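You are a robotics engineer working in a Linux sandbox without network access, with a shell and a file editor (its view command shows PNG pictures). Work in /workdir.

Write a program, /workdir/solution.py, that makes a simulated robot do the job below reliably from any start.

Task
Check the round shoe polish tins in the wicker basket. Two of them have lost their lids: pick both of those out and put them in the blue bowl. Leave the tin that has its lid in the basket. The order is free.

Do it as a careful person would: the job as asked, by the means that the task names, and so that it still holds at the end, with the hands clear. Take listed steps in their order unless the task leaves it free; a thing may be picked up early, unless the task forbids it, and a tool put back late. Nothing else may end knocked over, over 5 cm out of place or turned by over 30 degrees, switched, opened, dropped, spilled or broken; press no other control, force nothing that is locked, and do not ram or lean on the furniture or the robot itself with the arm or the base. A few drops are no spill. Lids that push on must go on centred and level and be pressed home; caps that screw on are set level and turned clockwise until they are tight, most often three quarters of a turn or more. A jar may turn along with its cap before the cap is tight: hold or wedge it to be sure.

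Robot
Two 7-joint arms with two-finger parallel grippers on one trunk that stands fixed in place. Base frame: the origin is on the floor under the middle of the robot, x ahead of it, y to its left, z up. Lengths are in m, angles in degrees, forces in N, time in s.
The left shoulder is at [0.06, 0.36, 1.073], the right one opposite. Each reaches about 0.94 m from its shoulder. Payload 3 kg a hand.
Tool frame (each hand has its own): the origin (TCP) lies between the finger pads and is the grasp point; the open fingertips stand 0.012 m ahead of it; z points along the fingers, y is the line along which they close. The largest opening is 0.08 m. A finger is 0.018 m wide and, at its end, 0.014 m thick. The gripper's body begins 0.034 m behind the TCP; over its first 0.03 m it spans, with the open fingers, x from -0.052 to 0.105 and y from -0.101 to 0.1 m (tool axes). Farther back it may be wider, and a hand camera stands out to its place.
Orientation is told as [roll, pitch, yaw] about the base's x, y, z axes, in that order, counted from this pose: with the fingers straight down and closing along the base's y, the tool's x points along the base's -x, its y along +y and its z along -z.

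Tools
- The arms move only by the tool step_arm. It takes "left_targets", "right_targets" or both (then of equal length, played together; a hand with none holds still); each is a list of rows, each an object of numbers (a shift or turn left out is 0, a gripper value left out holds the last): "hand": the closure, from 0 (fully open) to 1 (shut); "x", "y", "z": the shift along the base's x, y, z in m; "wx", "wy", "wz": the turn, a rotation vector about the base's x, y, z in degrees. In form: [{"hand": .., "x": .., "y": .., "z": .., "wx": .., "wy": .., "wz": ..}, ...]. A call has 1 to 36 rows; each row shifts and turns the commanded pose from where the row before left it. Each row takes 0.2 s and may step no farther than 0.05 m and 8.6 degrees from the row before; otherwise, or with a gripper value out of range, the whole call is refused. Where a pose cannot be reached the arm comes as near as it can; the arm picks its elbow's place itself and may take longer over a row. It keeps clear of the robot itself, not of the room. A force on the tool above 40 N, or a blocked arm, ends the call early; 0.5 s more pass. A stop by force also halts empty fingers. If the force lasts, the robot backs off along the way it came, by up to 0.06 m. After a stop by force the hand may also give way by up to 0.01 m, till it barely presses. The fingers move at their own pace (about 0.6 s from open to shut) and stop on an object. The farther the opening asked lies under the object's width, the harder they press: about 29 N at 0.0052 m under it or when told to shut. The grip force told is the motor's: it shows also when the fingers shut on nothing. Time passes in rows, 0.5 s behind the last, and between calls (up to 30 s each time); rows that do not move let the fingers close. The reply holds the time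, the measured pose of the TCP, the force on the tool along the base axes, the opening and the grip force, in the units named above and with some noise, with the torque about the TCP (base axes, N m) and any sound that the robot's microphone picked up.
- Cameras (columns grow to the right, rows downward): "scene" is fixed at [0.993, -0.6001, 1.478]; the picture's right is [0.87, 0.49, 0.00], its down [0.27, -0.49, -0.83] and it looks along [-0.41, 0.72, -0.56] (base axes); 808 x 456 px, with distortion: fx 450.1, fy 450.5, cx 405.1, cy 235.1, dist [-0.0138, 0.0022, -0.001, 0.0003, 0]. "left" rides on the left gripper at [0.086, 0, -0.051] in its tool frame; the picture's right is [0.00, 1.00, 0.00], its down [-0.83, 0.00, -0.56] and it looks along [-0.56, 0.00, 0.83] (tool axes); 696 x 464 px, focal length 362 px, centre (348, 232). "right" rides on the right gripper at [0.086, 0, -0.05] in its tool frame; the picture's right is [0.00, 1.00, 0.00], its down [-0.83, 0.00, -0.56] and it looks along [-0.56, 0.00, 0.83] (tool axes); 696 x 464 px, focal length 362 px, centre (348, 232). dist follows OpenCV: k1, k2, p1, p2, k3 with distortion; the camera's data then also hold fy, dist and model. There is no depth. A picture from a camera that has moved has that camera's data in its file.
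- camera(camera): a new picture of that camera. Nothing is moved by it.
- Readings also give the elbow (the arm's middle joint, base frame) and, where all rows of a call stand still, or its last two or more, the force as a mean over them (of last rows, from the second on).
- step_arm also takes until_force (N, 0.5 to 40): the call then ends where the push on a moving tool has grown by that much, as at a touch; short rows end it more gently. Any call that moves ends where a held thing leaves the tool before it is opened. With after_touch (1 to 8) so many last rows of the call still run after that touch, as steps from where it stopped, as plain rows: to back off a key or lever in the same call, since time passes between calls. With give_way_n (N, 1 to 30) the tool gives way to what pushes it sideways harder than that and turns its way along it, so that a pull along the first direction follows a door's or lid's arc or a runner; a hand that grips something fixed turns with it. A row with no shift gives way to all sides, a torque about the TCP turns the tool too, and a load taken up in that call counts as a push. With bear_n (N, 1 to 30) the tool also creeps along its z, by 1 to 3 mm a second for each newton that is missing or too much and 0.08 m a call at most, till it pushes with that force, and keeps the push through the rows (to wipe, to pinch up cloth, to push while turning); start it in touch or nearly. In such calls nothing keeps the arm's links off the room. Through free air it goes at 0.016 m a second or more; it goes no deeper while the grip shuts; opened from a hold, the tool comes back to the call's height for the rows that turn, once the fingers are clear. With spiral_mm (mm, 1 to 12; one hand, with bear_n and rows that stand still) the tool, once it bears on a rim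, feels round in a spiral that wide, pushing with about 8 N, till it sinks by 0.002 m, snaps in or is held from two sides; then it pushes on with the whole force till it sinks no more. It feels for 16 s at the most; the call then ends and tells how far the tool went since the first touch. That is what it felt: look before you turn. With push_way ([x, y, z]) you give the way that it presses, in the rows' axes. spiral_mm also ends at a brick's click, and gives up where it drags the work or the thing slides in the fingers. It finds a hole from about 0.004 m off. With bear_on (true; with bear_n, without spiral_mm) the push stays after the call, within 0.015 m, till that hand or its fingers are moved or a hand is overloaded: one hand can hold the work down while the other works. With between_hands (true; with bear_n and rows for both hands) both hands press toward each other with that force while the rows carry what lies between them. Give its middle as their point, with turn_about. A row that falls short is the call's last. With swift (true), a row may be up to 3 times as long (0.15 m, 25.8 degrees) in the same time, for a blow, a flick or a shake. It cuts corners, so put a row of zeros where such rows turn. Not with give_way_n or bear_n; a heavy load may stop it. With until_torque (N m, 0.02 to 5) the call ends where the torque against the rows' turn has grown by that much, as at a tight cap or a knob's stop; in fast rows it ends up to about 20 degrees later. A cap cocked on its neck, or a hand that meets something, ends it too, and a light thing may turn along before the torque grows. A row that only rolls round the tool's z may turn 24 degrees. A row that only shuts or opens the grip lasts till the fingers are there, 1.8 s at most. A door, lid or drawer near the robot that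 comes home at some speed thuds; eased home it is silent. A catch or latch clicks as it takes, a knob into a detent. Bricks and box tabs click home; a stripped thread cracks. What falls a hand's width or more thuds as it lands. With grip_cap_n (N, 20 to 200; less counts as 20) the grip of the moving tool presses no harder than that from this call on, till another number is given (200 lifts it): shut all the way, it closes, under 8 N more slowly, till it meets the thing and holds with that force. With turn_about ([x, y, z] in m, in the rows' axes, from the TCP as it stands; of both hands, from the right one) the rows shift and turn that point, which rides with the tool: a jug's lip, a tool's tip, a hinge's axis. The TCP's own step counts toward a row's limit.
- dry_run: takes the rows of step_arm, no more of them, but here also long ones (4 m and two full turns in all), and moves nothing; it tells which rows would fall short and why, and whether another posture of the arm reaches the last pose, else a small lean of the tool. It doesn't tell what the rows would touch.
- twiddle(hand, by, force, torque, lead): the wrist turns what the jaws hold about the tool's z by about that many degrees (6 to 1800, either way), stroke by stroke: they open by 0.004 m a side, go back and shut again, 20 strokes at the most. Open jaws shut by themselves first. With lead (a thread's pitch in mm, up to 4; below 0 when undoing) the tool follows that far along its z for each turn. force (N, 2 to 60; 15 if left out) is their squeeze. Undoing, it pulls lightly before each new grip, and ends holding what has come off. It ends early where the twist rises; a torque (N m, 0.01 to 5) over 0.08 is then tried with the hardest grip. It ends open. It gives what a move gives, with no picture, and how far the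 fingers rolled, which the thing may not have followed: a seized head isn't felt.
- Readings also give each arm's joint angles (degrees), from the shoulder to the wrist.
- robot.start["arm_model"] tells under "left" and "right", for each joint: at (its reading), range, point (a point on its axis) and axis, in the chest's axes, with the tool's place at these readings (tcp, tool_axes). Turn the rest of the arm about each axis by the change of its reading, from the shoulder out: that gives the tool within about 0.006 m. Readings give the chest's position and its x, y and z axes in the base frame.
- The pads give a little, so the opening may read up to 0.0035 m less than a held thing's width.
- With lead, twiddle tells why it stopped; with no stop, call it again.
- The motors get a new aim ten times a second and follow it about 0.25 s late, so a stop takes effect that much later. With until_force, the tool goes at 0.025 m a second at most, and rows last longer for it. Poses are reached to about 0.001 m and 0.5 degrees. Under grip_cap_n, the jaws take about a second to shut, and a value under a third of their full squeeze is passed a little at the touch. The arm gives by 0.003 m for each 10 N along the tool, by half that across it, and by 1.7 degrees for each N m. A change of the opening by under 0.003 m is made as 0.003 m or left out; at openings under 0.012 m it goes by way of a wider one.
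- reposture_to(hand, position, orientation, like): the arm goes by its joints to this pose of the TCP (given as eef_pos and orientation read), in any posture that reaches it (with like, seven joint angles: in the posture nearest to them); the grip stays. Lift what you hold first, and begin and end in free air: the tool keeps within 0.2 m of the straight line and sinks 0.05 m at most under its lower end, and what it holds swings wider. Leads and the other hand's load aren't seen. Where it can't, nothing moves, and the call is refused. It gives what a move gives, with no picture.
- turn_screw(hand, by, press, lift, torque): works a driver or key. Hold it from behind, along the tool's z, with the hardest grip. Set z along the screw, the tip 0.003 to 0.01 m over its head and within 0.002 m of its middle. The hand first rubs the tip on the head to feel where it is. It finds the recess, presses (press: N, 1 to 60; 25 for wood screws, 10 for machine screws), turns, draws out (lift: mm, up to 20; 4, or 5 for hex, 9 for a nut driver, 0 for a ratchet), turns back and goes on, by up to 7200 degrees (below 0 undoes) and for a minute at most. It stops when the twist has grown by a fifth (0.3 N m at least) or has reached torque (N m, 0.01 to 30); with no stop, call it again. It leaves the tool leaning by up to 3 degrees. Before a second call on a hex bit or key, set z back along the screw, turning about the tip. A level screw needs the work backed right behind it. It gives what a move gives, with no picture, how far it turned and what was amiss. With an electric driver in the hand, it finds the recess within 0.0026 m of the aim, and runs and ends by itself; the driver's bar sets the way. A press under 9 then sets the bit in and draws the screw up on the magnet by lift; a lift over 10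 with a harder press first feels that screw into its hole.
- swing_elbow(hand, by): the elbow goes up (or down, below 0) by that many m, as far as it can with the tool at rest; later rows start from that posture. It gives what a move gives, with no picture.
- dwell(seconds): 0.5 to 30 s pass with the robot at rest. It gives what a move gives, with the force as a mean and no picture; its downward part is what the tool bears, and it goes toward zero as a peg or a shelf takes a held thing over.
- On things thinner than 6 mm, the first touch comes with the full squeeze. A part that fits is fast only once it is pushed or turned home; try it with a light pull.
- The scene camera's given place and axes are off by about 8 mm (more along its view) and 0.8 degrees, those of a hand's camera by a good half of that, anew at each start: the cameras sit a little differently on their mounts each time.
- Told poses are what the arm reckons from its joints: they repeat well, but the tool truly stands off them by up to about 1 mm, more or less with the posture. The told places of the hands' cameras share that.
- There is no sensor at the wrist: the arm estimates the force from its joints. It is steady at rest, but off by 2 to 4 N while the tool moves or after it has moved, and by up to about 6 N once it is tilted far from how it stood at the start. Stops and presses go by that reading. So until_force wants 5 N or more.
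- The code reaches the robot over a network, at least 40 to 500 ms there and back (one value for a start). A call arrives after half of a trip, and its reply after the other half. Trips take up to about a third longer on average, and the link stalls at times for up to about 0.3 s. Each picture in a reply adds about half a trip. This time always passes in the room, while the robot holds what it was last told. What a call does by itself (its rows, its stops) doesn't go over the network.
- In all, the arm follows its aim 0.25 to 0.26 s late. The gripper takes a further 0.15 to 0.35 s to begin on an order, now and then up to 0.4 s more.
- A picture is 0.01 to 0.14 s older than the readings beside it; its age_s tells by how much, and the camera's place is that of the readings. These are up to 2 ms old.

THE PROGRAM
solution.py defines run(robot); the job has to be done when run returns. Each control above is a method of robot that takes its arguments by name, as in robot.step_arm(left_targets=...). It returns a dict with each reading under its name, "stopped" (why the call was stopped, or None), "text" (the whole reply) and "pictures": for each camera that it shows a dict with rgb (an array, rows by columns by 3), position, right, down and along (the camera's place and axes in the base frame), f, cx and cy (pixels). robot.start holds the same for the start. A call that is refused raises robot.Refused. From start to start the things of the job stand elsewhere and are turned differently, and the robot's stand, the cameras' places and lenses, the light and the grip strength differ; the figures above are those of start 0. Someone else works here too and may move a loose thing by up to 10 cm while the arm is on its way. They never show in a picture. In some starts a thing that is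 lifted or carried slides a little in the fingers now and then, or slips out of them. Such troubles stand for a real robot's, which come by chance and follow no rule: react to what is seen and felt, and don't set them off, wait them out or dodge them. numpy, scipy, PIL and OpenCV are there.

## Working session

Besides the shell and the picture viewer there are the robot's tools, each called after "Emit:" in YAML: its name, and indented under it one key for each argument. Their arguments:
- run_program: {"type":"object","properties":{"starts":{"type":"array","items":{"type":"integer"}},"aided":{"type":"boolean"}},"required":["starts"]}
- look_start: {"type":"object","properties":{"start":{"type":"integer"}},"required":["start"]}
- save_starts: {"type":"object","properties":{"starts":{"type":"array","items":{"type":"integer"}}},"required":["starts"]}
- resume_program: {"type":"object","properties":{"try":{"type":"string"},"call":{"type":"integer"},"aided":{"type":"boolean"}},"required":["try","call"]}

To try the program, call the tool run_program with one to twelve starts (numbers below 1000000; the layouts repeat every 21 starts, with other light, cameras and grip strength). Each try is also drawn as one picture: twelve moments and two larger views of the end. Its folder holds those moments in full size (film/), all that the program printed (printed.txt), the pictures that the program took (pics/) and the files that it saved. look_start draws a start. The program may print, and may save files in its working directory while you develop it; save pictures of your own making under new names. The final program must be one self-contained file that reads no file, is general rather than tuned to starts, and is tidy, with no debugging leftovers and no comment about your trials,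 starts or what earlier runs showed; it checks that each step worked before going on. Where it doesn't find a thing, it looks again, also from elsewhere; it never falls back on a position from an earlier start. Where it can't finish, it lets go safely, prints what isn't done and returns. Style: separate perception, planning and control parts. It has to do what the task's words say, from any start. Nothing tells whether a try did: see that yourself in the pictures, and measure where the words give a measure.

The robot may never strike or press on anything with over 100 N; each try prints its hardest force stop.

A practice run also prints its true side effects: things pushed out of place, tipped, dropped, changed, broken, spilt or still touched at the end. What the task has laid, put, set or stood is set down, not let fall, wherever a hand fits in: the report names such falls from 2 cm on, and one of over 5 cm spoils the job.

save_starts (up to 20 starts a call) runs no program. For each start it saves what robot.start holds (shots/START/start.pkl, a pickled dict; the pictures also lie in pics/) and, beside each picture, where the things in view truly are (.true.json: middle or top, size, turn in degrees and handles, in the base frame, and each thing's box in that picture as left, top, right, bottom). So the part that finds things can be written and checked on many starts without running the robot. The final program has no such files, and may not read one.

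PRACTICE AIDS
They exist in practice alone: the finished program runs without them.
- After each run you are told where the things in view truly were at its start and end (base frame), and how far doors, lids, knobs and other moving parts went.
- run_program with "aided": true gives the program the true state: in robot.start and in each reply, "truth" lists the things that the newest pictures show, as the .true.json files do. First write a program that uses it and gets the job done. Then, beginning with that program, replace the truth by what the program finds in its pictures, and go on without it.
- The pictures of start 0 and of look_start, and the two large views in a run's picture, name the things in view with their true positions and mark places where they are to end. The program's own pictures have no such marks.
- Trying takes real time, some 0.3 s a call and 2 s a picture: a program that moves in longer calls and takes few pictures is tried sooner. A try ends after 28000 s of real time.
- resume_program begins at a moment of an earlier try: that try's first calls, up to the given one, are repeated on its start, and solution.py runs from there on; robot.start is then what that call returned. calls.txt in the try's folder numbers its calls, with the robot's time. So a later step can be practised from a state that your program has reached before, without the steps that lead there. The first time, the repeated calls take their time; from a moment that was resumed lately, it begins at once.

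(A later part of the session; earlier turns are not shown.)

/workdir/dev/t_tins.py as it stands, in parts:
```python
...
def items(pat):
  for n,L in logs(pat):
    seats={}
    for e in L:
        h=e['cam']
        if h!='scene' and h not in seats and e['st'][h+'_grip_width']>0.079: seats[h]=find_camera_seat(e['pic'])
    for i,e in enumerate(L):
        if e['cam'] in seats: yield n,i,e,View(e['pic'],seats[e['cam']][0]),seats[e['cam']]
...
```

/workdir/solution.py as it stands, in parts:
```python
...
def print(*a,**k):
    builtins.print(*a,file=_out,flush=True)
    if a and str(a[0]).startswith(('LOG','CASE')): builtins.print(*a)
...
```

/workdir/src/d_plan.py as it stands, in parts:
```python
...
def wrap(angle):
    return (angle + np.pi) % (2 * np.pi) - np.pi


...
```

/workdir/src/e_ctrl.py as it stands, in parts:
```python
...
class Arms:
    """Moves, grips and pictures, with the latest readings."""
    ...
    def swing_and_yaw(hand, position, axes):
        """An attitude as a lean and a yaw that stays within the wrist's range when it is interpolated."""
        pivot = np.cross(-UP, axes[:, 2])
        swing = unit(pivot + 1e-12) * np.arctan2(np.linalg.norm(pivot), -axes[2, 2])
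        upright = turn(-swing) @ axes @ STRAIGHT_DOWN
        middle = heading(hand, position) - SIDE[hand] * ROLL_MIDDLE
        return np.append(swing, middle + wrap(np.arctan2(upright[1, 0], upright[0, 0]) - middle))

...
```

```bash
        self.held = dict.fromkeys(SIDE)    # a Hold for a tin held by its diameter, its face if held by its faces
        self.failures = []
        self.last_fall = None

    # -- getting about

    @property
    def safe_height(self):
        return self.world.table + BOWL_HEIGHT + 0.035

    def route(self, hand, position, axes):
        """Poses that lead to that pose over everything on the table."""
        now, now_axes = self.arms.poses[hand]
        if self.world.table is None:
            return [(position, axes)]
        path = [(at_height(now, self.safe_height), now_axes)] if now[2] < self.safe_height - 0.005 else []
        return path + [(at_height(position, max(position[2], self.safe_height)), axes)]

    def park(self, hand):
        if np.linalg.norm(self.arms.poses[hand][0] - park_pose(hand)[0]) > 0.01:
            return self.arms.move(**{hand: self.route(hand, *park_pose(hand))})
        return True

    def travel(self, hand, position, axes):
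        """Go to a pose in free air, with the other hand out of the way."""
        return self.park(other(hand)) and self.arms.move(**{hand: self.route(hand, position, axes)})

    def look_at(self, target, yaw=0.0, height=0.24, ahead=0.4, hand=None):
        """A picture of a place on the table, by the hand that reaches it; None if neither does."""
        nearer = "left" if target[1] > 0.05 else "right"
        for hand in [hand] if hand else [nearer, other(nearer)]:
            pose = view_pose(hand, target, height, yaw, ahead)
            if pose and not self.held[hand] and self.travel(hand, *pose):
                return self.arms.look(hand)
        return None

    # -- looking for things

    def overviews(self):
        """Pictures from above of all that the arms reach, beginning with those at hand."""
        for hand in SIDE:
            yield View(self.start_pictures[hand], self.arms.seats[hand][0])
        for (y, yaw), hand in product(((0.2, 0.0), (0.45, 0.3), (0.05, -0.6), (0.3, 1.2)), SIDE):
            if self.travel(hand, np.array([0.56, y * SIDE[hand], 1.2]), attitude(yaw * SIDE[hand])):
                yield self.arms.look(hand)

    def survey(self):
        """Find the bowl, the table's height and the basket."""
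        world = self.world
        for view in self.overviews():
            if world.measure_table(view):
                close = self.look_at(world.bowl.rim, height=0.19, ahead=0.42)
                if close and world.measure_table(close):
                    break
        else:
            return False
        for view in self.overviews():
            tins = [tin for tin in find_tins(view, world.table) if tin.face != "base"]
            close = tins and self.look_at(at_height(np.median([tin.centre for tin in tins], 0), world.table), height=0.28)
            if close:
                world.update(close)
                if world.basket:
                    return True
        return False

    def inspect_bowl(self):
        """See where the bowl stands and what lies in it."""
        for yaw in (0.0, -0.9, 0.7):
            view = self.look_at(self.world.bowl.rim, yaw, height=0.19, ahead=0.3)
            if view:
                self.world.update(view)
                if self.world.in_bowl:
                    return

    def search_places(self):
        """Places and directions to look from for a loose tin, the likeliest first."""
        world = self.world
        basket, bowl = at_height(world.basket.rim, world.table), at_height(world.bowl.rim, world.table)
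        line = unit(bowl - basket)
        places = [basket, (basket + bowl) / 2, bowl - 0.13 * line, bowl + 0.14 * line, basket - 0.2 * line,
                  bowl + 0.35 * line]
        if self.last_fall is not None:
            places.insert(0, at_height(self.last_fall, world.table))
        for yaw, place in product((0.0, 1.3, -1.2, 2.6), places):
            yield place, yaw if place[1] < 0.05 else -yaw

    def find_loose_tins(self):
        """Look until a loose tin is known well enough to be gripped, or the bowl is seen to hold all."""
        world = self.world
        world.loose = []
        for number, (place, yaw) in enumerate(self.search_places()):
            view = self.look_at(place, yaw, height=0.25, ahead=0.45)
            if view:
                world.update(view)
            for turn_by in (0.9, -0.9, 1.7, -1.7):
                unsure = next((tin for tin in world.loose if tin.other_pose), None)
                view = unsure and self.look_at(unsure.centre, yaw + turn_by, height=0.19)
                if view:
                    world.update(view)
            if number == 1 and not world.loose:
                self.inspect_bowl()
            grip = plan_grip(world, self.failures)
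            if grip or not world.loose and number >= 1 and world.bowl_count() >= OPEN_TINS:
                return grip
        return None

    # -- handling a tin

    def check_hold(self, hand, arrived=True):
        """Raise a setback if the tin has left that hand or the move was cut short."""
        least = 0.05 if isinstance(self.held[hand], Hold) else 0.012
        if self.arms.opening(hand) < least or "left the tool" in (self.arms.readings["stopped"] or ""):
            if self.arms.set_opening(hand, 0.0) < least:
                self.held[hand], self.last_fall, self.world.tumbled = None, self.arms.poses[hand][0], True
                raise Setback(f"the tin slipped out of the {hand} hand")
        if not arrived:
            raise Setback(f"the {hand} hand was stopped on its way")

    def take(self, grip):
        """Close a hand on a tin, after a last look from just above it."""
        arms, world, hand = self.arms, self.world, grip.hand
        arms.set_opening(hand, FULL_OPENING)
        way = grip.way_out / grip.way_out[2]
        top = grip.tin.centre[2] + grip.tin.half_height
        for height in (self.safe_height, top + FINGERTIP + 0.012):
            pose = grip.position + (height - grip.position[2]) * way, grip.axes
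            if not (self.travel(hand, *pose) if height >= self.safe_height else arms.move(step=0.025, **{hand: [pose]})):
                self.failures.append(grip)
                raise Setback("the hand did not get above the tin")
            view = arms.look(hand)
            before = grip.tin
            tin = min(world.update(view), key=lambda tin: gap(tin.centre, before.centre), default=None)
            if tin and gap(tin.centre, before.centre) < 0.012 and not tin.other_pose and tin.face == before.face:
                grip = replace(grip, tin=tin)
            elif before.tilt < 0.05:
                raise Setback("the tin is not where it was")
            if hand_clearance(world, grip.position, grip.axes, grip.way_out, next(
                    (tin for tin in world.loose if gap(tin.centre, grip.tin.centre) < 0.02), None)) < -0.004:
                raise Setback("there is no room for the fingers any more")
        above = grip.position + (height - grip.position[2]) * way
        if not arms.move(step=0.005, until_force=7, **{hand: [(above, grip.axes), (grip.position, grip.axes)]}):
            self.failures.append(grip)
            raise Setback("the fingers met something on their way down")
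        least = 0.06 if abs(grip.offset) > 0.007 else 0.067
        if not least < arms.set_opening(hand, 0.0) < 0.075:
            self.failures.append(grip)
            raise Setback("the fingers did not close on the tin's diameter")
        self.held[hand] = grip.hold
        world.loose = [tin for tin in world.loose if gap(tin.centre, grip.tin.centre) > 0.02]
        return grip

    def release(self, hand):
        self.held[hand] = None
        self.arms.set_opening(hand, FULL_OPENING)

    def drag(self, grip):
        """Draw a hemmed-in tin into the open."""
        if not self.arms.shift(grip.hand, grip.shift, step=0.005, until_force=12):
            self.failures.append(grip)
        self.release(grip.hand)
        self.last_fall = self.arms.poses[grip.hand][0]
        self.arms.shift(grip.hand, (self.safe_height - self.last_fall[2]) * grip.way_out / grip.way_out[2])

    def set_down(self, hand):
        """Lay a tin that is held by its diameter on a free place that the right hand reaches."""
        arms = self.arms
        rest = plan_rest(self.world, hand, self.held[hand], arms.poses[hand][0])
        if not rest:
            raise Setback("there is no free place for the tin")
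        position, axes = rest
        self.check_hold(hand, arms.move(**{hand: self.route(hand, position, axes) + [(position + 0.02 * UP, axes)]}))
        arms.move(step=0.004, until_force=6, **{hand: [(position, axes)]})
        self.release(hand)
        self.last_fall, self.world.tumbled = position, True

    def offer(self):
        """Carry the right hand's tin to the handover, level for as long as the arm's reach allows."""
        arms, world = self.arms, self.world
        start, start_axes = arms.poses["right"]
        offer = plan_offer(world, self.held["right"])
        if not offer:
            raise Setback("the hands cannot meet")
        position, axes = offer
        level = attitude(self.arms.swing_and_yaw("right", position, axes)[3], -np.clip(self.held["right"].droop, 0, 0.5))
        lifted = at_height(start, self.safe_height)
        stage = next((point for point in np.linspace(position, lifted, 20) if reach_margin("right", point, level) > 0.008),
                     None)
        path = [(lifted, start_axes)] + ([] if stage is None else [(stage, level)]) + [offer]
        self.check_hold("right", arms.move(right=path))

    def hand_over(self):
        """The left hand takes the offered tin by its faces."""
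        arms = self.arms
        hold = self.held["right"] = find_seat_in_hand(arms.look("right"), self.held["right"])
        giver, giver_axes = arms.poses["right"]
        position, axes = taking_pose(giver + giver_axes @ hold.centre, giver_axes, hold)
        back = -axes[:, 2]
        self.check_hold("right")
        arms.set_opening("left", FACE_OPENING)
        arrived = arms.move(left=[(position + 0.09 * back, axes), (position + 0.028 * back, axes)])
        self.check_hold("right", arrived)
        arrived = arms.move(step=0.005, until_force=7, left=[(position, axes)])
        self.check_hold("right", arrived)
        if not 0.015 < arms.set_opening("left", 0.0) < 0.024:
            self.check_hold("right")
            raise Setback("the left hand did not close on the tin's faces")
        self.held["left"] = hold.face
        self.release("right")
        self.check_hold("left", arms.shift("right", -0.06 * giver_axes[:, 2]))

    def lay_in_bowl(self):
        """Stand the left hand's tin on its edge in the bowl and tip it over."""
        arms, world = self.arms, self.world
        face = self.held["left"]
        position, axes, tip = plan_stand(world, face)
        high = world.bowl.rim[2] + FACE_GRIP + TIN_RADIUS + 0.015
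        slanted = at_height(world.bowl.rim - 0.023 * arms.poses["left"][1][:, 2], high), arms.poses["left"][1]
        path = [slanted] if reach_margin("left", *slanted) > 0.005 else []
        self.check_hold("left", arms.move(left=path + [(at_height(position, high), axes)],
                                          right=self.route("right", *park_pose("right"))))
        if not world.update_bowl(arms.look("left")):
            raise Setback("the bowl is not where it was")
        position, axes, tip = plan_stand(world, face)
        self.check_hold("left", arms.move(left=[(at_height(position, high), axes)]))
        rim = world.bowl.rim
        if not world.update_bowl(arms.look("left")) or gap(rim, world.bowl.rim) > 0.006:
            raise Setback("the bowl is not where it was")
        arms.move(step=0.005, until_force=6, left=[(position, axes)])
        self.check_hold("left")
        if arms.poses["left"][0][2] > position[2] + 0.035:
            raise Setback("the tin met something high up in the bowl")
        self.tip_over(tip)

    def tip_over(self, tip):
        self.held["left"] = None
        self.arms.set_opening("left", FACE_OPENING)
        self.arms.shift("left", TIP_PUSH * tip + 0.002 * UP, step=0.005, until_force=8)

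    def fetch(self, grip):
        """Bring one tin a step further: into the bowl, or to where it can be taken from."""
        grip = self.take(grip)
        if grip.purpose == "drag":
            self.drag(grip)
        elif grip.purpose == "relay":
            self.set_down(grip.hand)
        else:
            self.offer()
            self.hand_over()
            self.lay_in_bowl()
            self.last_fall = None
            self.world.in_bowl = []
            self.inspect_bowl()

    def recover(self):
        """After a setback: part the hands and get rid of what they hold."""
        arms = self.arms
        for hand in SIDE:
            if not self.held[hand]:
                position, axes = arms.poses[hand]
                near = np.linalg.norm(position - arms.poses[other(hand)][0]) < 0.15
                arms.set_opening(hand, FACE_OPENING if near and hand == "left" else FULL_OPENING)
                if near or position[2] < self.safe_height - 0.005:
                    arms.shift(hand, -0.06 * axes[:, 2] if near or axes[2, 2] > -0.99 else 0.06 * UP)
                arms.set_opening(hand, FULL_OPENING)
        for hand in SIDE:
            if isinstance(self.held[hand], Hold):
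                self.park(other(hand))
                self.set_down(hand)
            elif self.held[hand]:
                self.lay_in_bowl()

    def work(self):
        if not self.survey():
            return
        upset = False
        for _ in range(MAX_ROUNDS):
            try:
                if upset:
                    self.recover()
                    upset = False
                grip = self.find_loose_tins()
                if not grip:
                    return
                self.fetch(grip)
            except Setback as setback:
                print(f"Trying again: {setback}.")
                upset = True

    def finish(self):
        for hand in SIDE:
            self.park(hand)
        world = self.world
        missing = OPEN_TINS - world.bowl_count()
        if missing > 0 or world.loose:
            print(f"Not done: {max(missing, len(world.loose))} lidless tin(s) not seen in the bowl.")
        else:
            print("Done: both lidless tins are in the bowl.")


def run(robot):
    job = Job(robot)
    job.work()
    job.finish()
E
python3 - <<'E'
s=open('/workdir/src/a_head.py').read()
s=s.replace('from dataclasses import dataclass, replace\n','from dataclasses import dataclass, replace\nfrom itertools import product\n')
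s=s.replace('''

def unit(vector):''','''
# The way of working (m).
FACE_GRIP = 0.033       # from the tin's middle to the TCP of the hand that holds it by its faces
FACE_OPENING = 0.038    # of that hand while it takes or lets go of the tin
TIP_PUSH = 0.04         # sideways move that tips a standing tin over
MAX_ROUNDS = 16


def other(hand):
    return "left" if hand == "right" else "right"


def unit(vector):''')
open('/workdir/src/a_head.py','w').write(s)
E
cat > dev/t_plan.py <<'E'
import sys,time; sys.path.insert(0,'dev')
from data import *
exec(''.join(open(f).read() for f in sorted(glob.glob('src/*.py'))))
def layout(s):
    T={}
    for c in['scene','left','right']:
        for t in json.load(open(f'shots/{s}/pics/000_{c}.true.json'))['things']: T[(t['name'],tuple(t['centre']))]=t
    g=lambda n:[np.array(k[1]) for k in T if k[0]==n]
    w=World(); w.table=0.86; w.bowl=Bowl(at_height(g('drip bowl')[0],0.971))
    tins=sorted(g('brown shoe polish tin'),key=lambda c:-c[1]); b=tins[0]+[0.015,-0.055,0]
    w.basket=Basket(at_height(b,0.905),0.); w.loose=[Tin('polish',b+d,UP) for d in([-.015,.055,0],[.018,-.02,0])]; w.lidded=Tin('lid',b+[-.038,-.078,.003],UP)
    return w
def desc(w,g):
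    if not g: return None
    y=Arms.swing_and_yaw(g.hand,g.position,g.axes)
    return f"{g.hand} {g.purpose} rel{np.round((g.tin.centre-w.basket.rim)[:2]*1e3)} yaw{np.degrees(y[3]):.0f} pitch{np.degrees(np.arcsin(g.axes[2,0])):.0f} off{g.offset*1e3:.0f} cl{1e3*hand_clearance(w,g.position,g.axes,g.way_out,g.tin):.1f} cost{g.cost:.1f} {'' if g.shift is None else np.round(g.shift[:2]*1e3)}"
if __name__=='__main__':
  for s in range(20):
    w=layout(s); t0=time.time(); g=plan_grip(w,[]); d=desc(w,g); w.loose.remove(g.tin); g2=plan_grip(w,[]); o=plan_offer(w,g.hold)
    print(s,np.round(w.basket.rim[:2],2),np.round(w.bowl.rim[:2],2),d,'|',desc(w,g2),'| H',round(gap(o[0],w.bowl.rim),3),round(o[0][2],3),np.round(np.degrees(Arms.swing_and_yaw('right',*o)[3])),np.round(np.degrees(np.arccos(-o[1][2,2]))),round(time.time()-t0,1))
E
python3 dev/t_plan.py
```

```text
0 [ 0.82 -0.15] [0.78 0.23] right offer rel[-15.  55.] yaw-45 pitch0 off0 cl7.9 cost1.3  | right offer rel[ 18. -20.] yaw5 pitch-5 off0 cl6.3 cost1.7  | H 0.042 1.03 70.0 45.0 1.4
1 [ 0.75 -0.2 ] [0.71 0.13] right offer rel[-15.  55.] yaw-45 pitch0 off0 cl7.9 cost1.2  | right offer rel[ 18. -20.] yaw10 pitch0 off0 cl8.0 cost0.9  | H 0.003 1.03 90.0 45.0 2.7
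2 [ 0.7 -0.1] [0.7  0.18] right offer rel[-15.  55.] yaw-45 pitch0 off0 cl7.9 cost1.3  | right offer rel[ 18. -20.] yaw20 pitch0 off0 cl8.0 cost0.9  | H 0.003 1.03 90.0 45.0 3.8
3 [ 0.71 -0.1 ] [0.72 0.24] right offer rel[-15.  55.] yaw-45 pitch0 off0 cl7.9 cost1.3  | right offer rel[ 18. -20.] yaw20 pitch0 off0 cl8.0 cost0.9  | H 0.012 1.03 80.0 45.0 3.7
4 [ 0.72 -0.2 ] [0.74 0.24] right offer rel[-15.  55.] yaw-45 pitch0 off0 cl7.9 cost1.3  | right offer rel[ 18. -20.] yaw10 pitch0 off0 cl8.0 cost0.9  | H 0.013 1.03 70.0 45.0 3.1
5 [ 0.78 -0.15] [0.77 0.26] right offer rel[-15.  55.] yaw-45 pitch0 off0 cl7.9 cost1.3  | right offer rel[ 18. -20.] yaw15 pitch0 off0 cl8.0 cost0.9  | H 0.043 1.03 60.0 45.0 2.3
6 [ 0.71 -0.15] [0.73 0.29] right offer rel[-15.  55.] yaw-45 pitch0 off0 cl7.9 cost1.3  | right offer rel[ 18. -20.] yaw15 pitch0 off0 cl8.0 cost0.9  | H 0.033 1.03 60.0 45.0 3.4
7 [ 0.66 -0.2 ] [0.66 0.19] right offer rel[-15.  55.] yaw-45 pitch0 off0 cl7.9 cost1.3  | right offer rel[ 18. -20.] yaw15 pitch0 off0 cl8.0 cost0.9  | H 0.003 1.03 90.0 45.0 3.2
8 [ 0.69 -0.15] [0.68 0.26] right offer rel[-15.  55.] yaw-45 pitch0 off0 cl7.9 cost1.3  | right offer rel[ 18. -20.] yaw15 pitch0 off0 cl8.0 cost0.9  | H 0.012 1.03 90.0 45.0 3.6
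9 [ 0.73 -0.16] [0.68 0.36] right offer rel[-15.  55.] yaw-45 pitch0 off0 cl7.9 cost1.3  | right offer rel[ 18. -20.] yaw15 pitch0 off0 cl8.0 cost0.9  | H 0.053 1.03 70.0 45.0 3.0
10 [ 0.73 -0.16] [0.68 0.15] right offer rel[-15.  55.] yaw-45 pitch0 off0 cl7.9 cost1.3  | right offer rel[ 18. -20.] yaw15 pitch0 off0 cl8.0 cost0.9  | H 0.003 1.03 90.0 45.0 3.0
11 [ 0.78 -0.15] [0.77 0.24] right offer rel[-15.  55.] yaw-45 pitch0 off0 cl7.9 cost1.3  | right offer rel[ 18. -20.] yaw15 pitch0 off0 cl8.0 cost0.9  | H 0.042 1.03 70.0 45.0 2.4
12 [ 0.76 -0.15] [0.73 0.12] right offer rel[-15.  55.] yaw-45 pitch0 off0 cl7.9 cost1.3  | right offer rel[ 18. -20.] yaw15 pitch0 off0 cl8.0 cost0.9  | H 0.003 1.03 90.0 45.0 2.6
13 [ 0.78 -0.09] [0.75 0.22] right offer rel[-15.  55.] yaw-45 pitch0 off0 cl7.9 cost1.3  | right offer rel[ 18. -20.] yaw20 pitch0 off0 cl8.0 cost0.9  | H 0.022 1.03 80.0 45.0 2.4
14 [ 0.73 -0.15] [0.72 0.24] right offer rel[-15.  55.] yaw-45 pitch0 off0 cl7.9 cost1.3  | right offer rel[ 18. -20.] yaw15 pitch0 off0 cl8.0 cost0.9  | H 0.012 1.03 80.0 45.0 3.0
15 [ 0.73 -0.1 ] [0.72 0.26] right offer rel[-15.  55.] yaw-45 pitch0 off0 cl7.9 cost1.3  | right offer rel[ 18. -20.] yaw20 pitch0 off0 cl8.0 cost0.9  | H 0.023 1.03 70.0 45.0 3.3
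16 [ 0.78 -0.15] [0.69 0.31] right offer rel[-15.  55.] yaw-45 pitch0 off0 cl7.9 cost1.3  | right offer rel[ 18. -20.] yaw15 pitch0 off0 cl8.0 cost0.9  | H 0.023 1.03 70.0 45.0 2.2
17 [ 0.69 -0.2 ] [0.69 0.24] right offer rel[-15.  55.] yaw-45 pitch0 off0 cl7.9 cost1.3  | right offer rel[ 18. -20.] yaw10 pitch0 off0 cl8.0 cost0.9  | H 0.003 1.03 90.0 45.0 3.2
18 [ 0.83 -0.23] [0.8  0.13] right offer rel[-15.  55.] yaw-45 pitch0 off0 cl7.9 cost1.2  | right offer rel[ 18. -20.] yaw10 pitch0 off0 cl8.0 cost0.9  | H 0.022 1.03 80.0 45.0 1.7
19 [ 0.65 -0.1 ] [0.68 0.15] right offer rel[-15.  55.] yaw-45 pitch0 off0 cl7.9 cost1.3  | right offer rel[ 18. -20.] yaw20 pitch0 off0 cl8.0 cost0.9  | H 0.003 1.03 90.0 45.0 4.8
```

```bash
cd /workdir; cat > dev/wrap.py <<'E'


# ---- development logging
import pickle as _pk, sys as _sys, time as _time, traceback as _tb
class _Spy:
    def __init__(s,robot):
        s.r=robot; s.start=robot.start; s.Refused=robot.Refused; s.log=[]; s.f=open('dev_out.txt','w'); s.n=0; s.t=_time.process_time()
    def who(s):
        return '>'.join(f.name for f in _tb.extract_stack() if f.name in Job.__dict__ and f.name not in('work','fetch'))
    def tins(s,rep): return ' '.join(f"{t['centre']}/{t['tilt']}" for t in rep.get('truth') or [] if t['name'].startswith('brown') or t['name']=='drip bowl')
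    def say(s,*a): print(*a,file=s.f,flush=True)
    def camera(s,camera):
        rep=s.r.camera(camera=camera); s.n+=1
        s.log.append(dict(cam=camera,tag=s.who().split('>')[-1],pic=rep['pictures'][camera],truth=rep.get('truth'),st={k:v for k,v in rep.items() if k not in('pictures','truth','text')}))
        s.say(s.n,f"t{rep['clock']:.0f}",s.who(),'LOOK',camera,'#%d'%(len(s.log)-1),s.tins(rep)); return rep
    def step_arm(s,**k):
        rep=s.r.step_arm(**k); s.n+=1
        for h in SIDE:
            if h+'_targets' in k:
                s.say(s.n,f"t{rep['clock']:.0f}",s.who(),h[0].upper(),len(k[h+'_targets']),np.round(rep[h+'_eef_pos'],4).tolist(),np.round(rep[h+'_orientation']).astype(int).tolist(),'w',rep[h+'_grip_width'],'F',np.round(rep[h+'_wrist_force']).astype(int).tolist(),(rep['stopped'] or '')[:70],*[l[:60] for l in rep['text'].split('\n') if 'thud' in l])
        return rep
_run=run
def run(robot):
    global plan_grip
    spy=_Spy(robot); pg=plan_grip
    def plan_grip(w,f):
        g=pg(w,f); spy.say('   PLAN',[(t.face,np.round(t.centre,3).tolist(),round(np.degrees(t.tilt)),bool(t.other_pose)) for t in w.loose],'bowl',np.round(w.bowl.rim,4),[(np.round(t.centre,3).tolist(),round(np.degrees(t.tilt))) for t in w.in_bowl],'->',g and (g.hand,g.purpose,round(np.degrees(Arms.swing_and_yaw(g.hand,g.position,g.axes)[3])),round(np.degrees(np.arcsin(g.axes[2,0]))),g.offset,round(g.cost,1),g.shift)); return g
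    try:
        if '_before' in globals(): _before(spy)
        _run(spy)
    finally:
        plan_grip=pg; _pk.dump(spy.log,open('log.pkl','wb'))
E
cat > mk.sh <<'E'
#!/bin/bash
cd /workdir; if [ "$1" = final ]; then cat src/*.py > solution.py; else cat src/*.py dev/wrap.py "$@" > solution.py; fi; python3 -m py_compile solution.py && echo built
E
chmod +x mk.sh; ./mk.sh
```

```text
built
```

Emit:
run_program:
  starts: [0,9]
  aided: true

```text
start 0: the program crashed; ended at 8 s after 3 calls; force stops 0; side effects: none; picture: runs/010_start0/film.png
truly, at the start (base frame, m): brown shoe polish tin middle [0.806, -0.095, 0.875], turned -90.0 degrees; drip bowl middle [0.777, 0.233, 0.915], turned 155.0 degrees; brown shoe polish tin middle [0.839, -0.17, 0.875], turned -90.0 degrees; black shoe polish tin lid middle [0.783, -0.228, 0.883], turned -90.0 degrees; black shoe polish tin middle [0.783, -0.228, 0.875], turned -90.0 degrees
truly, at the end (base frame, m): brown shoe polish tin middle [0.806, -0.095, 0.875], turned -90.0 degrees; drip bowl middle [0.777, 0.233, 0.915], turned 155.0 degrees; brown shoe polish tin middle [0.839, -0.17, 0.875], turned -90.0 degrees; tap aerator middle [0.996, 0.3, 0.872], turned -90.0 degrees; make-up brush middle [0.988, 0.12, 0.872], turned -2.0 degrees; gold ring middle [0.996, 0.35, 0.868], turned -90.0 degrees; cleaning tray middle [1.036, 0.2, 0.867], turned -90.0 degrees; shower rose middle [1.061, 0.245, 0.872], turned -90.0 degrees; toothbrush middle [1.031, 0.12, 0.873], turned -90.0 degrees; bangle middle [1.066, 0.33, 0.868], turned -90.0 degrees; comb middle [1.082, 0.115, 0.867], turned -90.0 degrees; ultrasonic cleaner start button middle [1.147, 0.264, 0.894], slid to -0.0 (shut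 0.0, open 0.002); ultrasonic cleaner timer middle [1.141, 0.388, 0.891], turned to 0.0 degrees (shut 0.0, open 120.0); yellow sponge middle [0.99, 0.56, 0.876]
truly, parts that move: ultrasonic cleaner start button slides from 0 (shut) to 2 (open) mm: -0 at the start, -0 to -0 on the way, -0 at the end; ultrasonic cleaner timer turns from 0 (shut) to 120 (open) degrees: 0 at the start, 0 to 0 on the way, 0 at the end
Traceback (most recent call last):
  File "solution.py", line 1168, in run
    _run(spy)
    ~~~~^^^^^
  File "solution.py", line 1137, in run
    job.work()
    ~~~~~~~~^^
  File "solution.py", line 1108, in work
    if not self.survey():
           ~~~~~~~~~~~^^
  File "solution.py", line 887, in survey
    close = self.look_at(world.bowl.rim, height=0.19, ahead=0.42)
  File "solution.py", line 869, in look_at
    return self.arms.look(hand)
           ~~~~~~~~~~~~~~^^^^^^
  File "solution.py", line 777, in look
    reply = self.robot.camera(camera=hand)
  File "solution.py", line 1153, in camera
    s.say(s.n,f"t{rep['clock']:.0f}",s.who(),'LOOK',camera,'#%d'%(len(s.log)-1),s.tins(rep)); return rep
                  ~~~^^^^^^^^^
KeyError: 'clock'

start 9: the program crashed; ended at 5 s after 3 calls; force stops 0; side effects: none; picture: runs/010_start9/film.png
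truly, at the start (base frame, m): brown shoe polish tin middle [0.715, -0.105, 0.875], turned -90.0 degrees; drip bowl middle [0.685, 0.358, 0.915], turned -53.0 degrees; brown shoe polish tin middle [0.748, -0.18, 0.875], turned -90.0 degrees; black shoe polish tin lid middle [0.692, -0.238, 0.883], turned -90.0 degrees; black shoe polish tin middle [0.692, -0.238, 0.875], turned -90.0 degrees; welcome basket middle [0.73, -0.16, 0.882], turned -90.0 degrees; tap aerator middle [0.905, 0.29, 0.872], turned -90.0 degrees; gold ring middle [0.905, 0.34, 0.868], turned -90.0 degrees
truly, at the end (base frame, m): brown shoe polish tin middle [0.715, -0.105, 0.875], turned -90.0 degrees; drip bowl middle [0.685, 0.358, 0.915], turned -53.0 degrees; brown shoe polish tin middle [0.748, -0.18, 0.875], turned -90.0 degrees; gold ring middle [0.905, 0.34, 0.868], turned -90.0 degrees; tap aerator middle [0.905, 0.29, 0.872], turned -90.0 degrees; bangle middle [0.975, 0.32, 0.868], turned -90.0 degrees; yellow sponge middle [0.94, 0.51, 0.876]; shower rose middle [0.97, 0.235, 0.872], turned -90.0 degrees; cleaning tray middle [0.945, 0.19, 0.867], turned -90.0 degrees; medicine cabinet left code dial middle [0.475, -0.791, 1.24], turned to 0.0 degrees (shut 0.0, open 120.0); make-up brush middle [0.897, 0.11, 0.872], turned -2.0 degrees; black shoe polish tin lid middle [0.692, -0.238, 0.883], turned -90.0 degrees; black shoe polish tin middle [0.692, -0.238, 0.875], turned -90.0 degrees; toothbrush middle [0.94, 0.11, 0.873], turned -90.0 degrees; medicine cabinet door middle [0.401, -0.803, 1.385], turned to 0.0 degrees (shut 0.0, open 95.0)
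truly, parts that move: medicine cabinet left code dial turns from 0 (shut) to 120 (open) degrees: 0 at the start, 0 to 0 on the way, 0 at the end; medicine cabinet door turns from 0 (shut) to 95 (open) degrees: 0 at the start, 0 to 0 on the way, 0 at the end
Traceback (most recent call last):
  File "solution.py", line 1168, in run
    _run(spy)
    ~~~~^^^^^
  File "solution.py", line 1137, in run
    job.work()
    ~~~~~~~~^^
  File "solution.py", line 1108, in work
    if not self.survey():
           ~~~~~~~~~~~^^
  File "solution.py", line 887, in survey
    close = self.look_at(world.bowl.rim, height=0.19, ahead=0.42)
  File "solution.py", line 869, in look_at
    return self.arms.look(hand)
           ~~~~~~~~~~~~~~^^^^^^
  File "solution.py", line 777, in look
    reply = self.robot.camera(camera=hand)
  File "solution.py", line 1153, in camera
    s.say(s.n,f"t{rep['clock']:.0f}",s.who(),'LOOK',camera,'#%d'%(len(s.log)-1),s.tins(rep)); return rep
                  ~~~^^^^^^^^^
KeyError: 'clock'
```

```bash
cd /workdir; sed -i "s/s.say(s.n,f\"t{rep\['clock'\]:.0f}\",s.who(),'LOOK'/s.say(s.n,s.who(),'LOOK'/; s/st={k:v for k,v in rep.items() if k not in('pictures','truth','text')}))/st=dict(s.st)))/; s/rep=s.r.step_arm(\*\*k); s.n+=1/rep=s.r.step_arm(**k); s.n+=1; s.st={k:v for k,v in rep.items() if k not in('pictures','truth','text')}/; s/s.t=_time.process_time()/s.st={k:v for k,v in s.start.items() if k not in('pictures','truth','text')}/" dev/wrap.py; ./mk.sh
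```

```text
built
```

Emit:
run_program:
  starts: [0,9]
  aided: true

```text
start 0: the program ran to its end; ended at 313 s after 146 calls; force stops 0; side effects: none; picture: runs/011_start0/film.png
truly, at the start (base frame, m): brown shoe polish tin middle [0.806, -0.095, 0.875], turned -90.0 degrees; drip bowl middle [0.777, 0.233, 0.915], turned 155.0 degrees; brown shoe polish tin middle [0.839, -0.17, 0.875], turned -90.0 degrees; black shoe polish tin lid middle [0.783, -0.228, 0.883], turned -90.0 degrees; black shoe polish tin middle [0.783, -0.228, 0.875], turned -90.0 degrees
truly, at the end (base frame, m): drip bowl middle [0.778, 0.234, 0.915], turned 155.0 degrees; brown shoe polish tin middle [0.804, 0.231, 0.919], turned -62.0 degrees
truly, parts that move: ultrasonic cleaner start button slides from 0 (shut) to 2 (open) mm: -0 at the start, -0 to -0 on the way, -0 at the end; ultrasonic cleaner timer turns from 0 (shut) to 120 (open) degrees: 0 at the start, 0 to 0 on the way, 0 at the end; battery tester spring contact slides from 0 (shut) to 2 (open) mm: -0 at the start, -0 to -0 on the way, -0 at the end; UV steriliser start button slides from 0 (shut) to 2 (open) mm: -0 at the start, -0 to -0 on the way, -0 at the end; battery charger switch turns from -7 (shut) to 7 (open) degrees: -7 at the start, -7 to -7 on the way, -7 at the end; battery tester test button slides from 0 (shut) to 2 (open) mm: -0 at the start, -0 to -0 on the way, -0 at the end; battery charger spring contact slides from 0 (shut) to 2 (open) mm: -0 at the start, -0 to -0 on the way, -0 at the end
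Trying again: the tin is not where it was.
Trying again: the right hand was stopped on its way.
Not done: 1 lidless tin(s) not seen in the bowl.

start 9: the program ran to its end; ended at 264 s after 126 calls; force stops 0; side effects: none; picture: runs/011_start9/film.png
truly, at the start (base frame, m): brown shoe polish tin middle [0.715, -0.105, 0.875], turned -90.0 degrees; drip bowl middle [0.685, 0.358, 0.915], turned -53.0 degrees; brown shoe polish tin middle [0.748, -0.18, 0.875], turned -90.0 degrees; black shoe polish tin lid middle [0.692, -0.238, 0.883], turned -90.0 degrees; black shoe polish tin middle [0.692, -0.238, 0.875], turned -90.0 degrees; welcome basket middle [0.73, -0.16, 0.882], turned -90.0 degrees; tap aerator middle [0.905, 0.29, 0.872], turned -90.0 degrees; gold ring middle [0.905, 0.34, 0.868], turned -90.0 degrees
truly, at the end (base frame, m): brown shoe polish tin middle [0.676, 0.376, 0.874], turned 56.0 degrees; drip bowl middle [0.685, 0.357, 0.915], turned -54.0 degrees; brown shoe polish tin middle [0.707, 0.347, 0.889], turned -21.0 degrees; medicine cabinet left code dial middle [0.475, -0.791, 1.24], turned to 0.0 degrees (shut 0.0, open 120.0); black shoe polish tin lid middle [0.692, -0.238, 0.883], turned -90.0 degrees; black shoe polish tin middle [0.692, -0.238, 0.875], turned -90.0 degrees; medicine cabinet door middle [0.401, -0.803, 1.385], turned to 0.0 degrees (shut 0.0, open 95.0)
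truly, parts that move: medicine cabinet left code dial turns from 0 (shut) to 120 (open) degrees: 0 at the start, 0 to 0 on the way, 0 at the end; medicine cabinet door turns from 0 (shut) to 95 (open) degrees: 0 at the start, 0 to 0 on the way, 0 at the end; UV steriliser start button slides from 0 (shut) to 2 (open) mm: -0 at the start, -0 to -0 on the way, -0 at the end; ultrasonic cleaner timer turns from 0 (shut) to 120 (open) degrees: 0 at the start, 0 to 0 on the way, 0 at the end; battery charger switch turns from -7 (shut) to 7 (open) degrees: -7 at the start, -7 to -7 on the way, -7 at the end; battery tester spring contact slides from 0 (shut) to 2 (open) mm: -0 at the start, -0 to -0 on the way, -0 at the end; battery tester test button slides from 0 (shut) to 2 (open) mm: -0 at the start, -0 to -0 on the way, -0 at the end; battery charger spring contact slides from 0 (shut) to 2 (open) mm: -0 at the start, -0 to -0 on the way, -0 at the end
Not done: 1 lidless tin(s) not seen in the bowl.
```

```bash
cd /workdir; cut -c1-230 runs/011_start0/dev_out.txt | sed 's/find_loose_tins/FLT/; s/look_at>travel/LT/' | head -92
```

```text
1 t3 survey>LT>park R 6 [0.4796, -0.4, 1.2027] [0, 0, 0] w 0.08 F [0, 0, 0] 
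2 t7 survey>LT L 9 [0.7882, 0.2328, 1.1079] [0, 0, 0] w 0.08 F [0, 0, -2] 
3 survey>look_at LOOK left #0 [0.806, -0.095, 0.875]/0 [0.777, 0.233, 0.915]/0 [0.839, -0.17, 0.875]/0
4 t12 survey>LT>park L 10 [0.4817, 0.3993, 1.202] [0, 0, 0] w 0.08 F [-1, 1, 0] 
5 t15 survey>LT R 10 [0.7377, -0.1298, 1.106] [0, -10, 0] w 0.08 F [-1, -2, 0] 
6 survey>look_at LOOK right #1 [0.806, -0.095, 0.875]/0 [0.777, 0.233, 0.915]/0 [0.839, -0.17, 0.875]/0
7 t18 FLT>LT R 2 [0.7951, -0.1503, 1.058] [0, 0, 0] w 0.08 F [0, 0, 0] 
8 FLT>look_at LOOK right #2 [0.806, -0.095, 0.875]/0 [0.777, 0.233, 0.915]/0 [0.839, -0.17, 0.875]/0
   PLAN [('polish', [0.807, -0.095, 0.875], 0, False), ('polish', [0.84, -0.17, 0.875], 0, False)] bowl [0.776  0.2315 0.9708] [] -> ('right', 'offer', -45, 0, 0, np.float64(1.3), None)
9 t22 take R 1 [0.795, -0.1506, 1.0578] [0, 0, 0] w 0.08 F [0, 0, -1] 
10 t24 take>travel R 6 [0.8063, -0.0952, 1.0062] [0, 0, -45] w 0.08 F [0, -1, -1] 
11 take LOOK right #3 [0.806, -0.095, 0.875]/0 [0.777, 0.233, 0.915]/0 [0.839, -0.17, 0.875]/0
12 t27 take R 4 [0.8063, -0.0952, 0.9078] [0, 0, -45] w 0.08 F [0, 0, 0] 
13 take LOOK right #4 [0.806, -0.095, 0.875]/0 [0.777, 0.233, 0.915]/0 [0.839, -0.17, 0.875]/0
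14 t30 take R 7 [0.8063, -0.0952, 0.8789] [0, 0, -45] w 0.08 F [-1, -1, 1] 
15 t32 take R 1 [0.8065, -0.0956, 0.8792] [0, 0, -45] w 0.071 F [-1, -1, 0] 
16 t38 offer R 25 [0.7441, 0.2025, 1.0308] [0, -45, 70] w 0.071 F [0, -2, 1] 
17 hand_over LOOK right #5 [0.745, 0.206, 1.028]/44 [0.777, 0.233, 0.915]/0 [0.839, -0.17, 0.875]/0
18 t41 hand_over L 1 [0.4801, 0.3998, 1.2025] [0, 0, 0] w 0.0381 F [0, 1, 0] 
19 t44 hand_over L 11 [0.7606, 0.2471, 1.0742] [-45, 0, -20] w 0.0381 F [1, 1, 1] 
20 t47 hand_over L 6 [0.7532, 0.2286, 1.0522] [-45, 0, -20] w 0.0381 F [1, 1, 0] 
21 t48 hand_over L 1 [0.753, 0.2286, 1.0519] [-45, 0, -20] w 0.0195 F [1, 2, 0] 
22 t50 hand_over>release R 1 [0.7435, 0.2025, 1.0311] [0, -45, 70] w 0.08 F [0, -1, 0] 
23 t51 hand_over R 2 [0.7286, 0.1627, 1.073] [0, -45, 70] w 0.08 F [1, 0, 1] 
24 t55 lay_in_bowl L 16 [0.7766, 0.1997, 1.0552] [0, 0, 0] w 0.0195 F [-1, 0, -1] 
24 t55 lay_in_bowl R 16 [0.4804, -0.4004, 1.2025] [0, 0, 0] w 0.08 F [2, 0, 0] 
25 lay_in_bowl LOOK left #6 [0.776, 0.199, 1.02]/89 [0.777, 0.233, 0.915]/0 [0.839, -0.17, 0.875]/0
26 t57 lay_in_bowl L 1 [0.776, 0.2004, 1.055] [0, 0, 0] w 0.0195 F [0, 1, 0] 
27 lay_in_bowl LOOK left #7 [0.776, 0.2, 1.02]/89 [0.777, 0.233, 0.915]/0 [0.839, -0.17, 0.875]/0
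28 t63 lay_in_bowl L 24 [0.7759, 0.2002, 0.9394] [0, 0, 0] w 0.0195 F [0, 1, 1] 
29 t65 lay_in_bowl>tip_over L 1 [0.7759, 0.2001, 0.9398] [0, 0, 0] w 0.0386 F [0, 1, 2] 
30 t68 lay_in_bowl>tip_over L 9 [0.776, 0.2401, 0.9414] [0, 0, 0] w 0.0386 F [0, 2, 0] 
31 t70 inspect_bowl>LT L 6 [0.7744, 0.2317, 1.1241] [0, -10, 0] w 0.0386 F [1, 1, -1] 
32 inspect_bowl>look_at LOOK left #8 [0.792, 0.245, 0.874]/0 [0.778, 0.234, 0.915]/0 [0.839, -0.17, 0.875]/0
33 t74 FLT>LT>park L 9 [0.4797, 0.4012, 1.2042] [0, 0, 0] w 0.0386 F [0, 1, 0] 
34 t77 FLT>LT R 11 [0.797, -0.1501, 1.0575] [0, 0, 0] w 0.08 F [0, -1, -1] 
35 FLT>look_at LOOK right #9 [0.792, 0.245, 0.874]/0 [0.778, 0.234, 0.915]/0 [0.839, -0.17, 0.875]/0
   PLAN [('polish', [0.84, -0.17, 0.876], 0, False)] bowl [0.7767 0.2323 0.9708] [([0.015, 0.012, -0.097], 0)] -> ('right', 'offer', 5, -5, 0, np.float64(1.6), None)
36 t80 take R 1 [0.7962, -0.1505, 1.0584] [0, 0, 0] w 0.08 F [0, -1, -1] 
37 t81 take>travel R 2 [0.8405, -0.1694, 1.0073] [0, -6, 5] w 0.08 F [0, -1, 0] 
38 take LOOK right #10 [0.792, 0.245, 0.874]/0 [0.778, 0.234, 0.915]/0 [0.839, -0.17, 0.875]/0
39 t84 take R 4 [0.8391, -0.1692, 0.9091] [0, -5, 5] w 0.08 F [1, 0, -1] 
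40 take LOOK right #11 [0.792, 0.245, 0.874]/0 [0.778, 0.234, 0.915]/0 [0.833, -0.118, 0.875]/0
41 t87 recover L 1 [0.4808, 0.4009, 1.2037] [0, 0, 0] w 0.08 F [0, 1, 0] 
42 t88 recover L 1 [0.4808, 0.4009, 1.2037] [0, 0, 0] w 0.08 F [0, 1, 0] 
43 t89 recover R 1 [0.839, -0.1694, 0.9091] [0, -5, 5] w 0.08 F [1, 0, 0] 
44 t90 recover R 2 [0.8388, -0.1699, 0.9691] [0, -5, 5] w 0.08 F [1, -1, -1] 
45 t92 recover R 1 [0.8389, -0.1691, 0.9691] [0, -5, 5] w 0.08 F [1, 0, -1] 
46 t93 FLT>LT R 3 [0.7959, -0.151, 1.0584] [0, 0, 0] w 0.08 F [0, -1, 0] 
47 FLT>look_at LOOK right #12 [0.792, 0.245, 0.874]/0 [0.778, 0.234, 0.915]/0 [0.833, -0.118, 0.875]/0
   PLAN [('polish', [0.833, -0.117, 0.876], 0, False)] bowl [0.7767 0.2323 0.9708] [([0.015, 0.012, -0.097], 0)] -> ('right', 'offer', 5, -5, 0, np.float64(1.4), None)
48 t96 take R 1 [0.7958, -0.1502, 1.0587] [0, 0, 0] w 0.08 F [0, -1, 0] 
49 t97 take>travel R 2 [0.8327, -0.1168, 1.006] [0, -5, 5] w 0.08 F [-1, -2, 0] 
50 take LOOK right #13 [0.792, 0.245, 0.874]/0 [0.778, 0.234, 0.915]/0 [0.833, -0.118, 0.875]/0
51 t100 take R 4 [0.8339, -0.1171, 0.9089] [0, -5, 5] w 0.08 F [-1, -2, 2] 
52 take LOOK right #14 [0.792, 0.245, 0.874]/0 [0.778, 0.234, 0.915]/0 [0.833, -0.118, 0.875]/0
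53 t104 take R 7 [0.8322, -0.1178, 0.8795] [0, -5, 5] w 0.08 F [-1, -1, 2] 
54 t106 take R 1 [0.8323, -0.1179, 0.8799] [0, -5, 5] w 0.0707 F [-1, -1, 2] 
55 t110 offer R 19 [0.7535, 0.21, 1.0464] [0, -55, 71] w 0.0707 F [1, -2, 1] 
56 hand_over LOOK right #15 [0.792, 0.245, 0.874]/0 [0.778, 0.234, 0.915]/0 [0.755, 0.214, 1.043]/50
57 t113 hand_over L 1 [0.4808, 0.4009, 1.2037] [0, 0, 0] w 0.0376 F [0, 0, 0] 
58 t116 hand_over L 11 [0.7766, 0.29, 1.1407] [-39, 0, -20] w 0.0376 F [1, 1, 0] 
59 t117 recover L 1 [0.7769, 0.2901, 1.1412] [-39, 0, -20] w 0.0376 F [1, 1, 1] 
60 t118 recover L 2 [0.7768, 0.2916, 1.1413] [-39, 0, -20] w 0.0376 F [1, 0, -1] 
61 t120 recover L 1 [0.7766, 0.2913, 1.1414] [-39, 0, -20] w 0.08 F [0, 1, 0] 
62 t123 recover>park L 9 [0.4791, 0.4002, 1.2021] [0, 0, 0] w 0.08 F [0, 1, 1] 
63 t128 recover>set_down R 17 [0.8139, -0.1138, 0.9009] [0, -4, 18] w 0.0707 F [0, -2, 0] 
64 t130 recover>set_down R 6 [0.8156, -0.1159, 0.8805] [0, -4, 18] w 0.0707 F [0, -1, 2] 
65 t132 recover>set_down>release R 1 [0.8151, -0.1157, 0.8791] [0, -4, 18] w 0.08 F [-1, -1, 0] 
66 t135 FLT>LT R 7 [0.7396, -0.1153, 1.0745] [0, -10, 0] w 0.08 F [-1, -2, 0] 
67 FLT>look_at LOOK right #16 [0.792, 0.245, 0.874]/0 [0.778, 0.234, 0.915]/0 [0.815, -0.116, 0.875]/0
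   PLAN [('polish', [0.816, -0.116, 0.877], 0, False)] bowl [0.7767 0.2323 0.9708] [([0.015, 0.012, -0.097], 0)] -> ('right', 'offer', 20, 0, 0, np.float64(0.6), None)
68 t138 take R 1 [0.7384, -0.1158, 1.0741] [0, -10, 0] w 0.08 F [0, -2, 0] 
69 t141 take>travel R 4 [0.8143, -0.1167, 1.0057] [0, 0, 20] w 0.08 F [0, -1, -2] 
70 take LOOK right #17 [0.792, 0.245, 0.874]/0 [0.778, 0.234, 0.915]/0 [0.815, -0.116, 0.875]/0
71 t143 take R 4 [0.8163, -0.1154, 0.9103] [0, 0, 20] w 0.08 F [0, 0, 0] 
72 take LOOK right #18 [0.792, 0.245, 0.874]/0 [0.778, 0.234, 0.915]/0 [0.815, -0.116, 0.875]/0
73 t147 take R 8 [0.816, -0.1159, 0.8792] [0, 0, 20] w 0.08 F [-1, -1, 1] 
74 t149 take R 1 [0.8157, -0.1159, 0.8787] [0, 0, 20] w 0.0706 F [0, -1, 0] 
75 t153 offer R 16 [0.7449, 0.2051, 1.0304] [0, -45, 70] w 0.0706 F [1, -1, 1] 
76 hand_over LOOK right #19 [0.792, 0.245, 0.874]/0 [0.778, 0.234, 0.915]/0 [0.746, 0.207, 1.027]/45
77 t156 hand_over L 1 [0.4791, 0.4004, 1.2029] [0, 0, 0] w 0.0381 F [0, 1, 1] 
78 t159 hand_over L 11 [0.7618, 0.2475, 1.0729] [-44, 0, -20] w 0.0381 F [0, 1, 1] 
79 t162 hand_over L 6 [0.7545, 0.2295, 1.0532] [-44, 0, -20] w 0.0381 F [0, 2, 2] 
80 t163 hand_over L 1 [0.754, 0.2295, 1.053] [-44, 0, -20] w 0.0194 F [0, 3, 1] 
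81 t165 hand_over>release R 1 [0.7451, 0.2042, 1.0306] [0, -45, 70] w 0.08 F [1, -1, 1] 
82 t166 hand_over R 2 [0.7302, 0.1641, 1.073] [0, -45, 70] w 0.08 F [0, 0, 1] 
83 t170 lay_in_bowl L 16 [0.7769, 0.2207, 1.0559] [0, 0, 0] w 0.0194 F [0, 1, -1] 
83 t170 lay_in_bowl R 16 [0.4806, -0.3997, 1.2024] [0, 0, 0] w 0.08 F [0, -1, -1] 
84 lay_in_bowl LOOK left #20 [0.792, 0.245, 0.874]/0 [0.778, 0.234, 0.915]/0 [0.777, 0.22, 1.021]/90
85 t172 lay_in_bowl L 1 [0.7779, 0.2211, 1.0544] [0, 0, 0] w 0.0194 F [0, 2, 0] 
86 lay_in_bowl LOOK left #21 [0.792, 0.245, 0.874]/0 [0.778, 0.234, 0.915]/0 [0.778, 0.221, 1.019]/90
```

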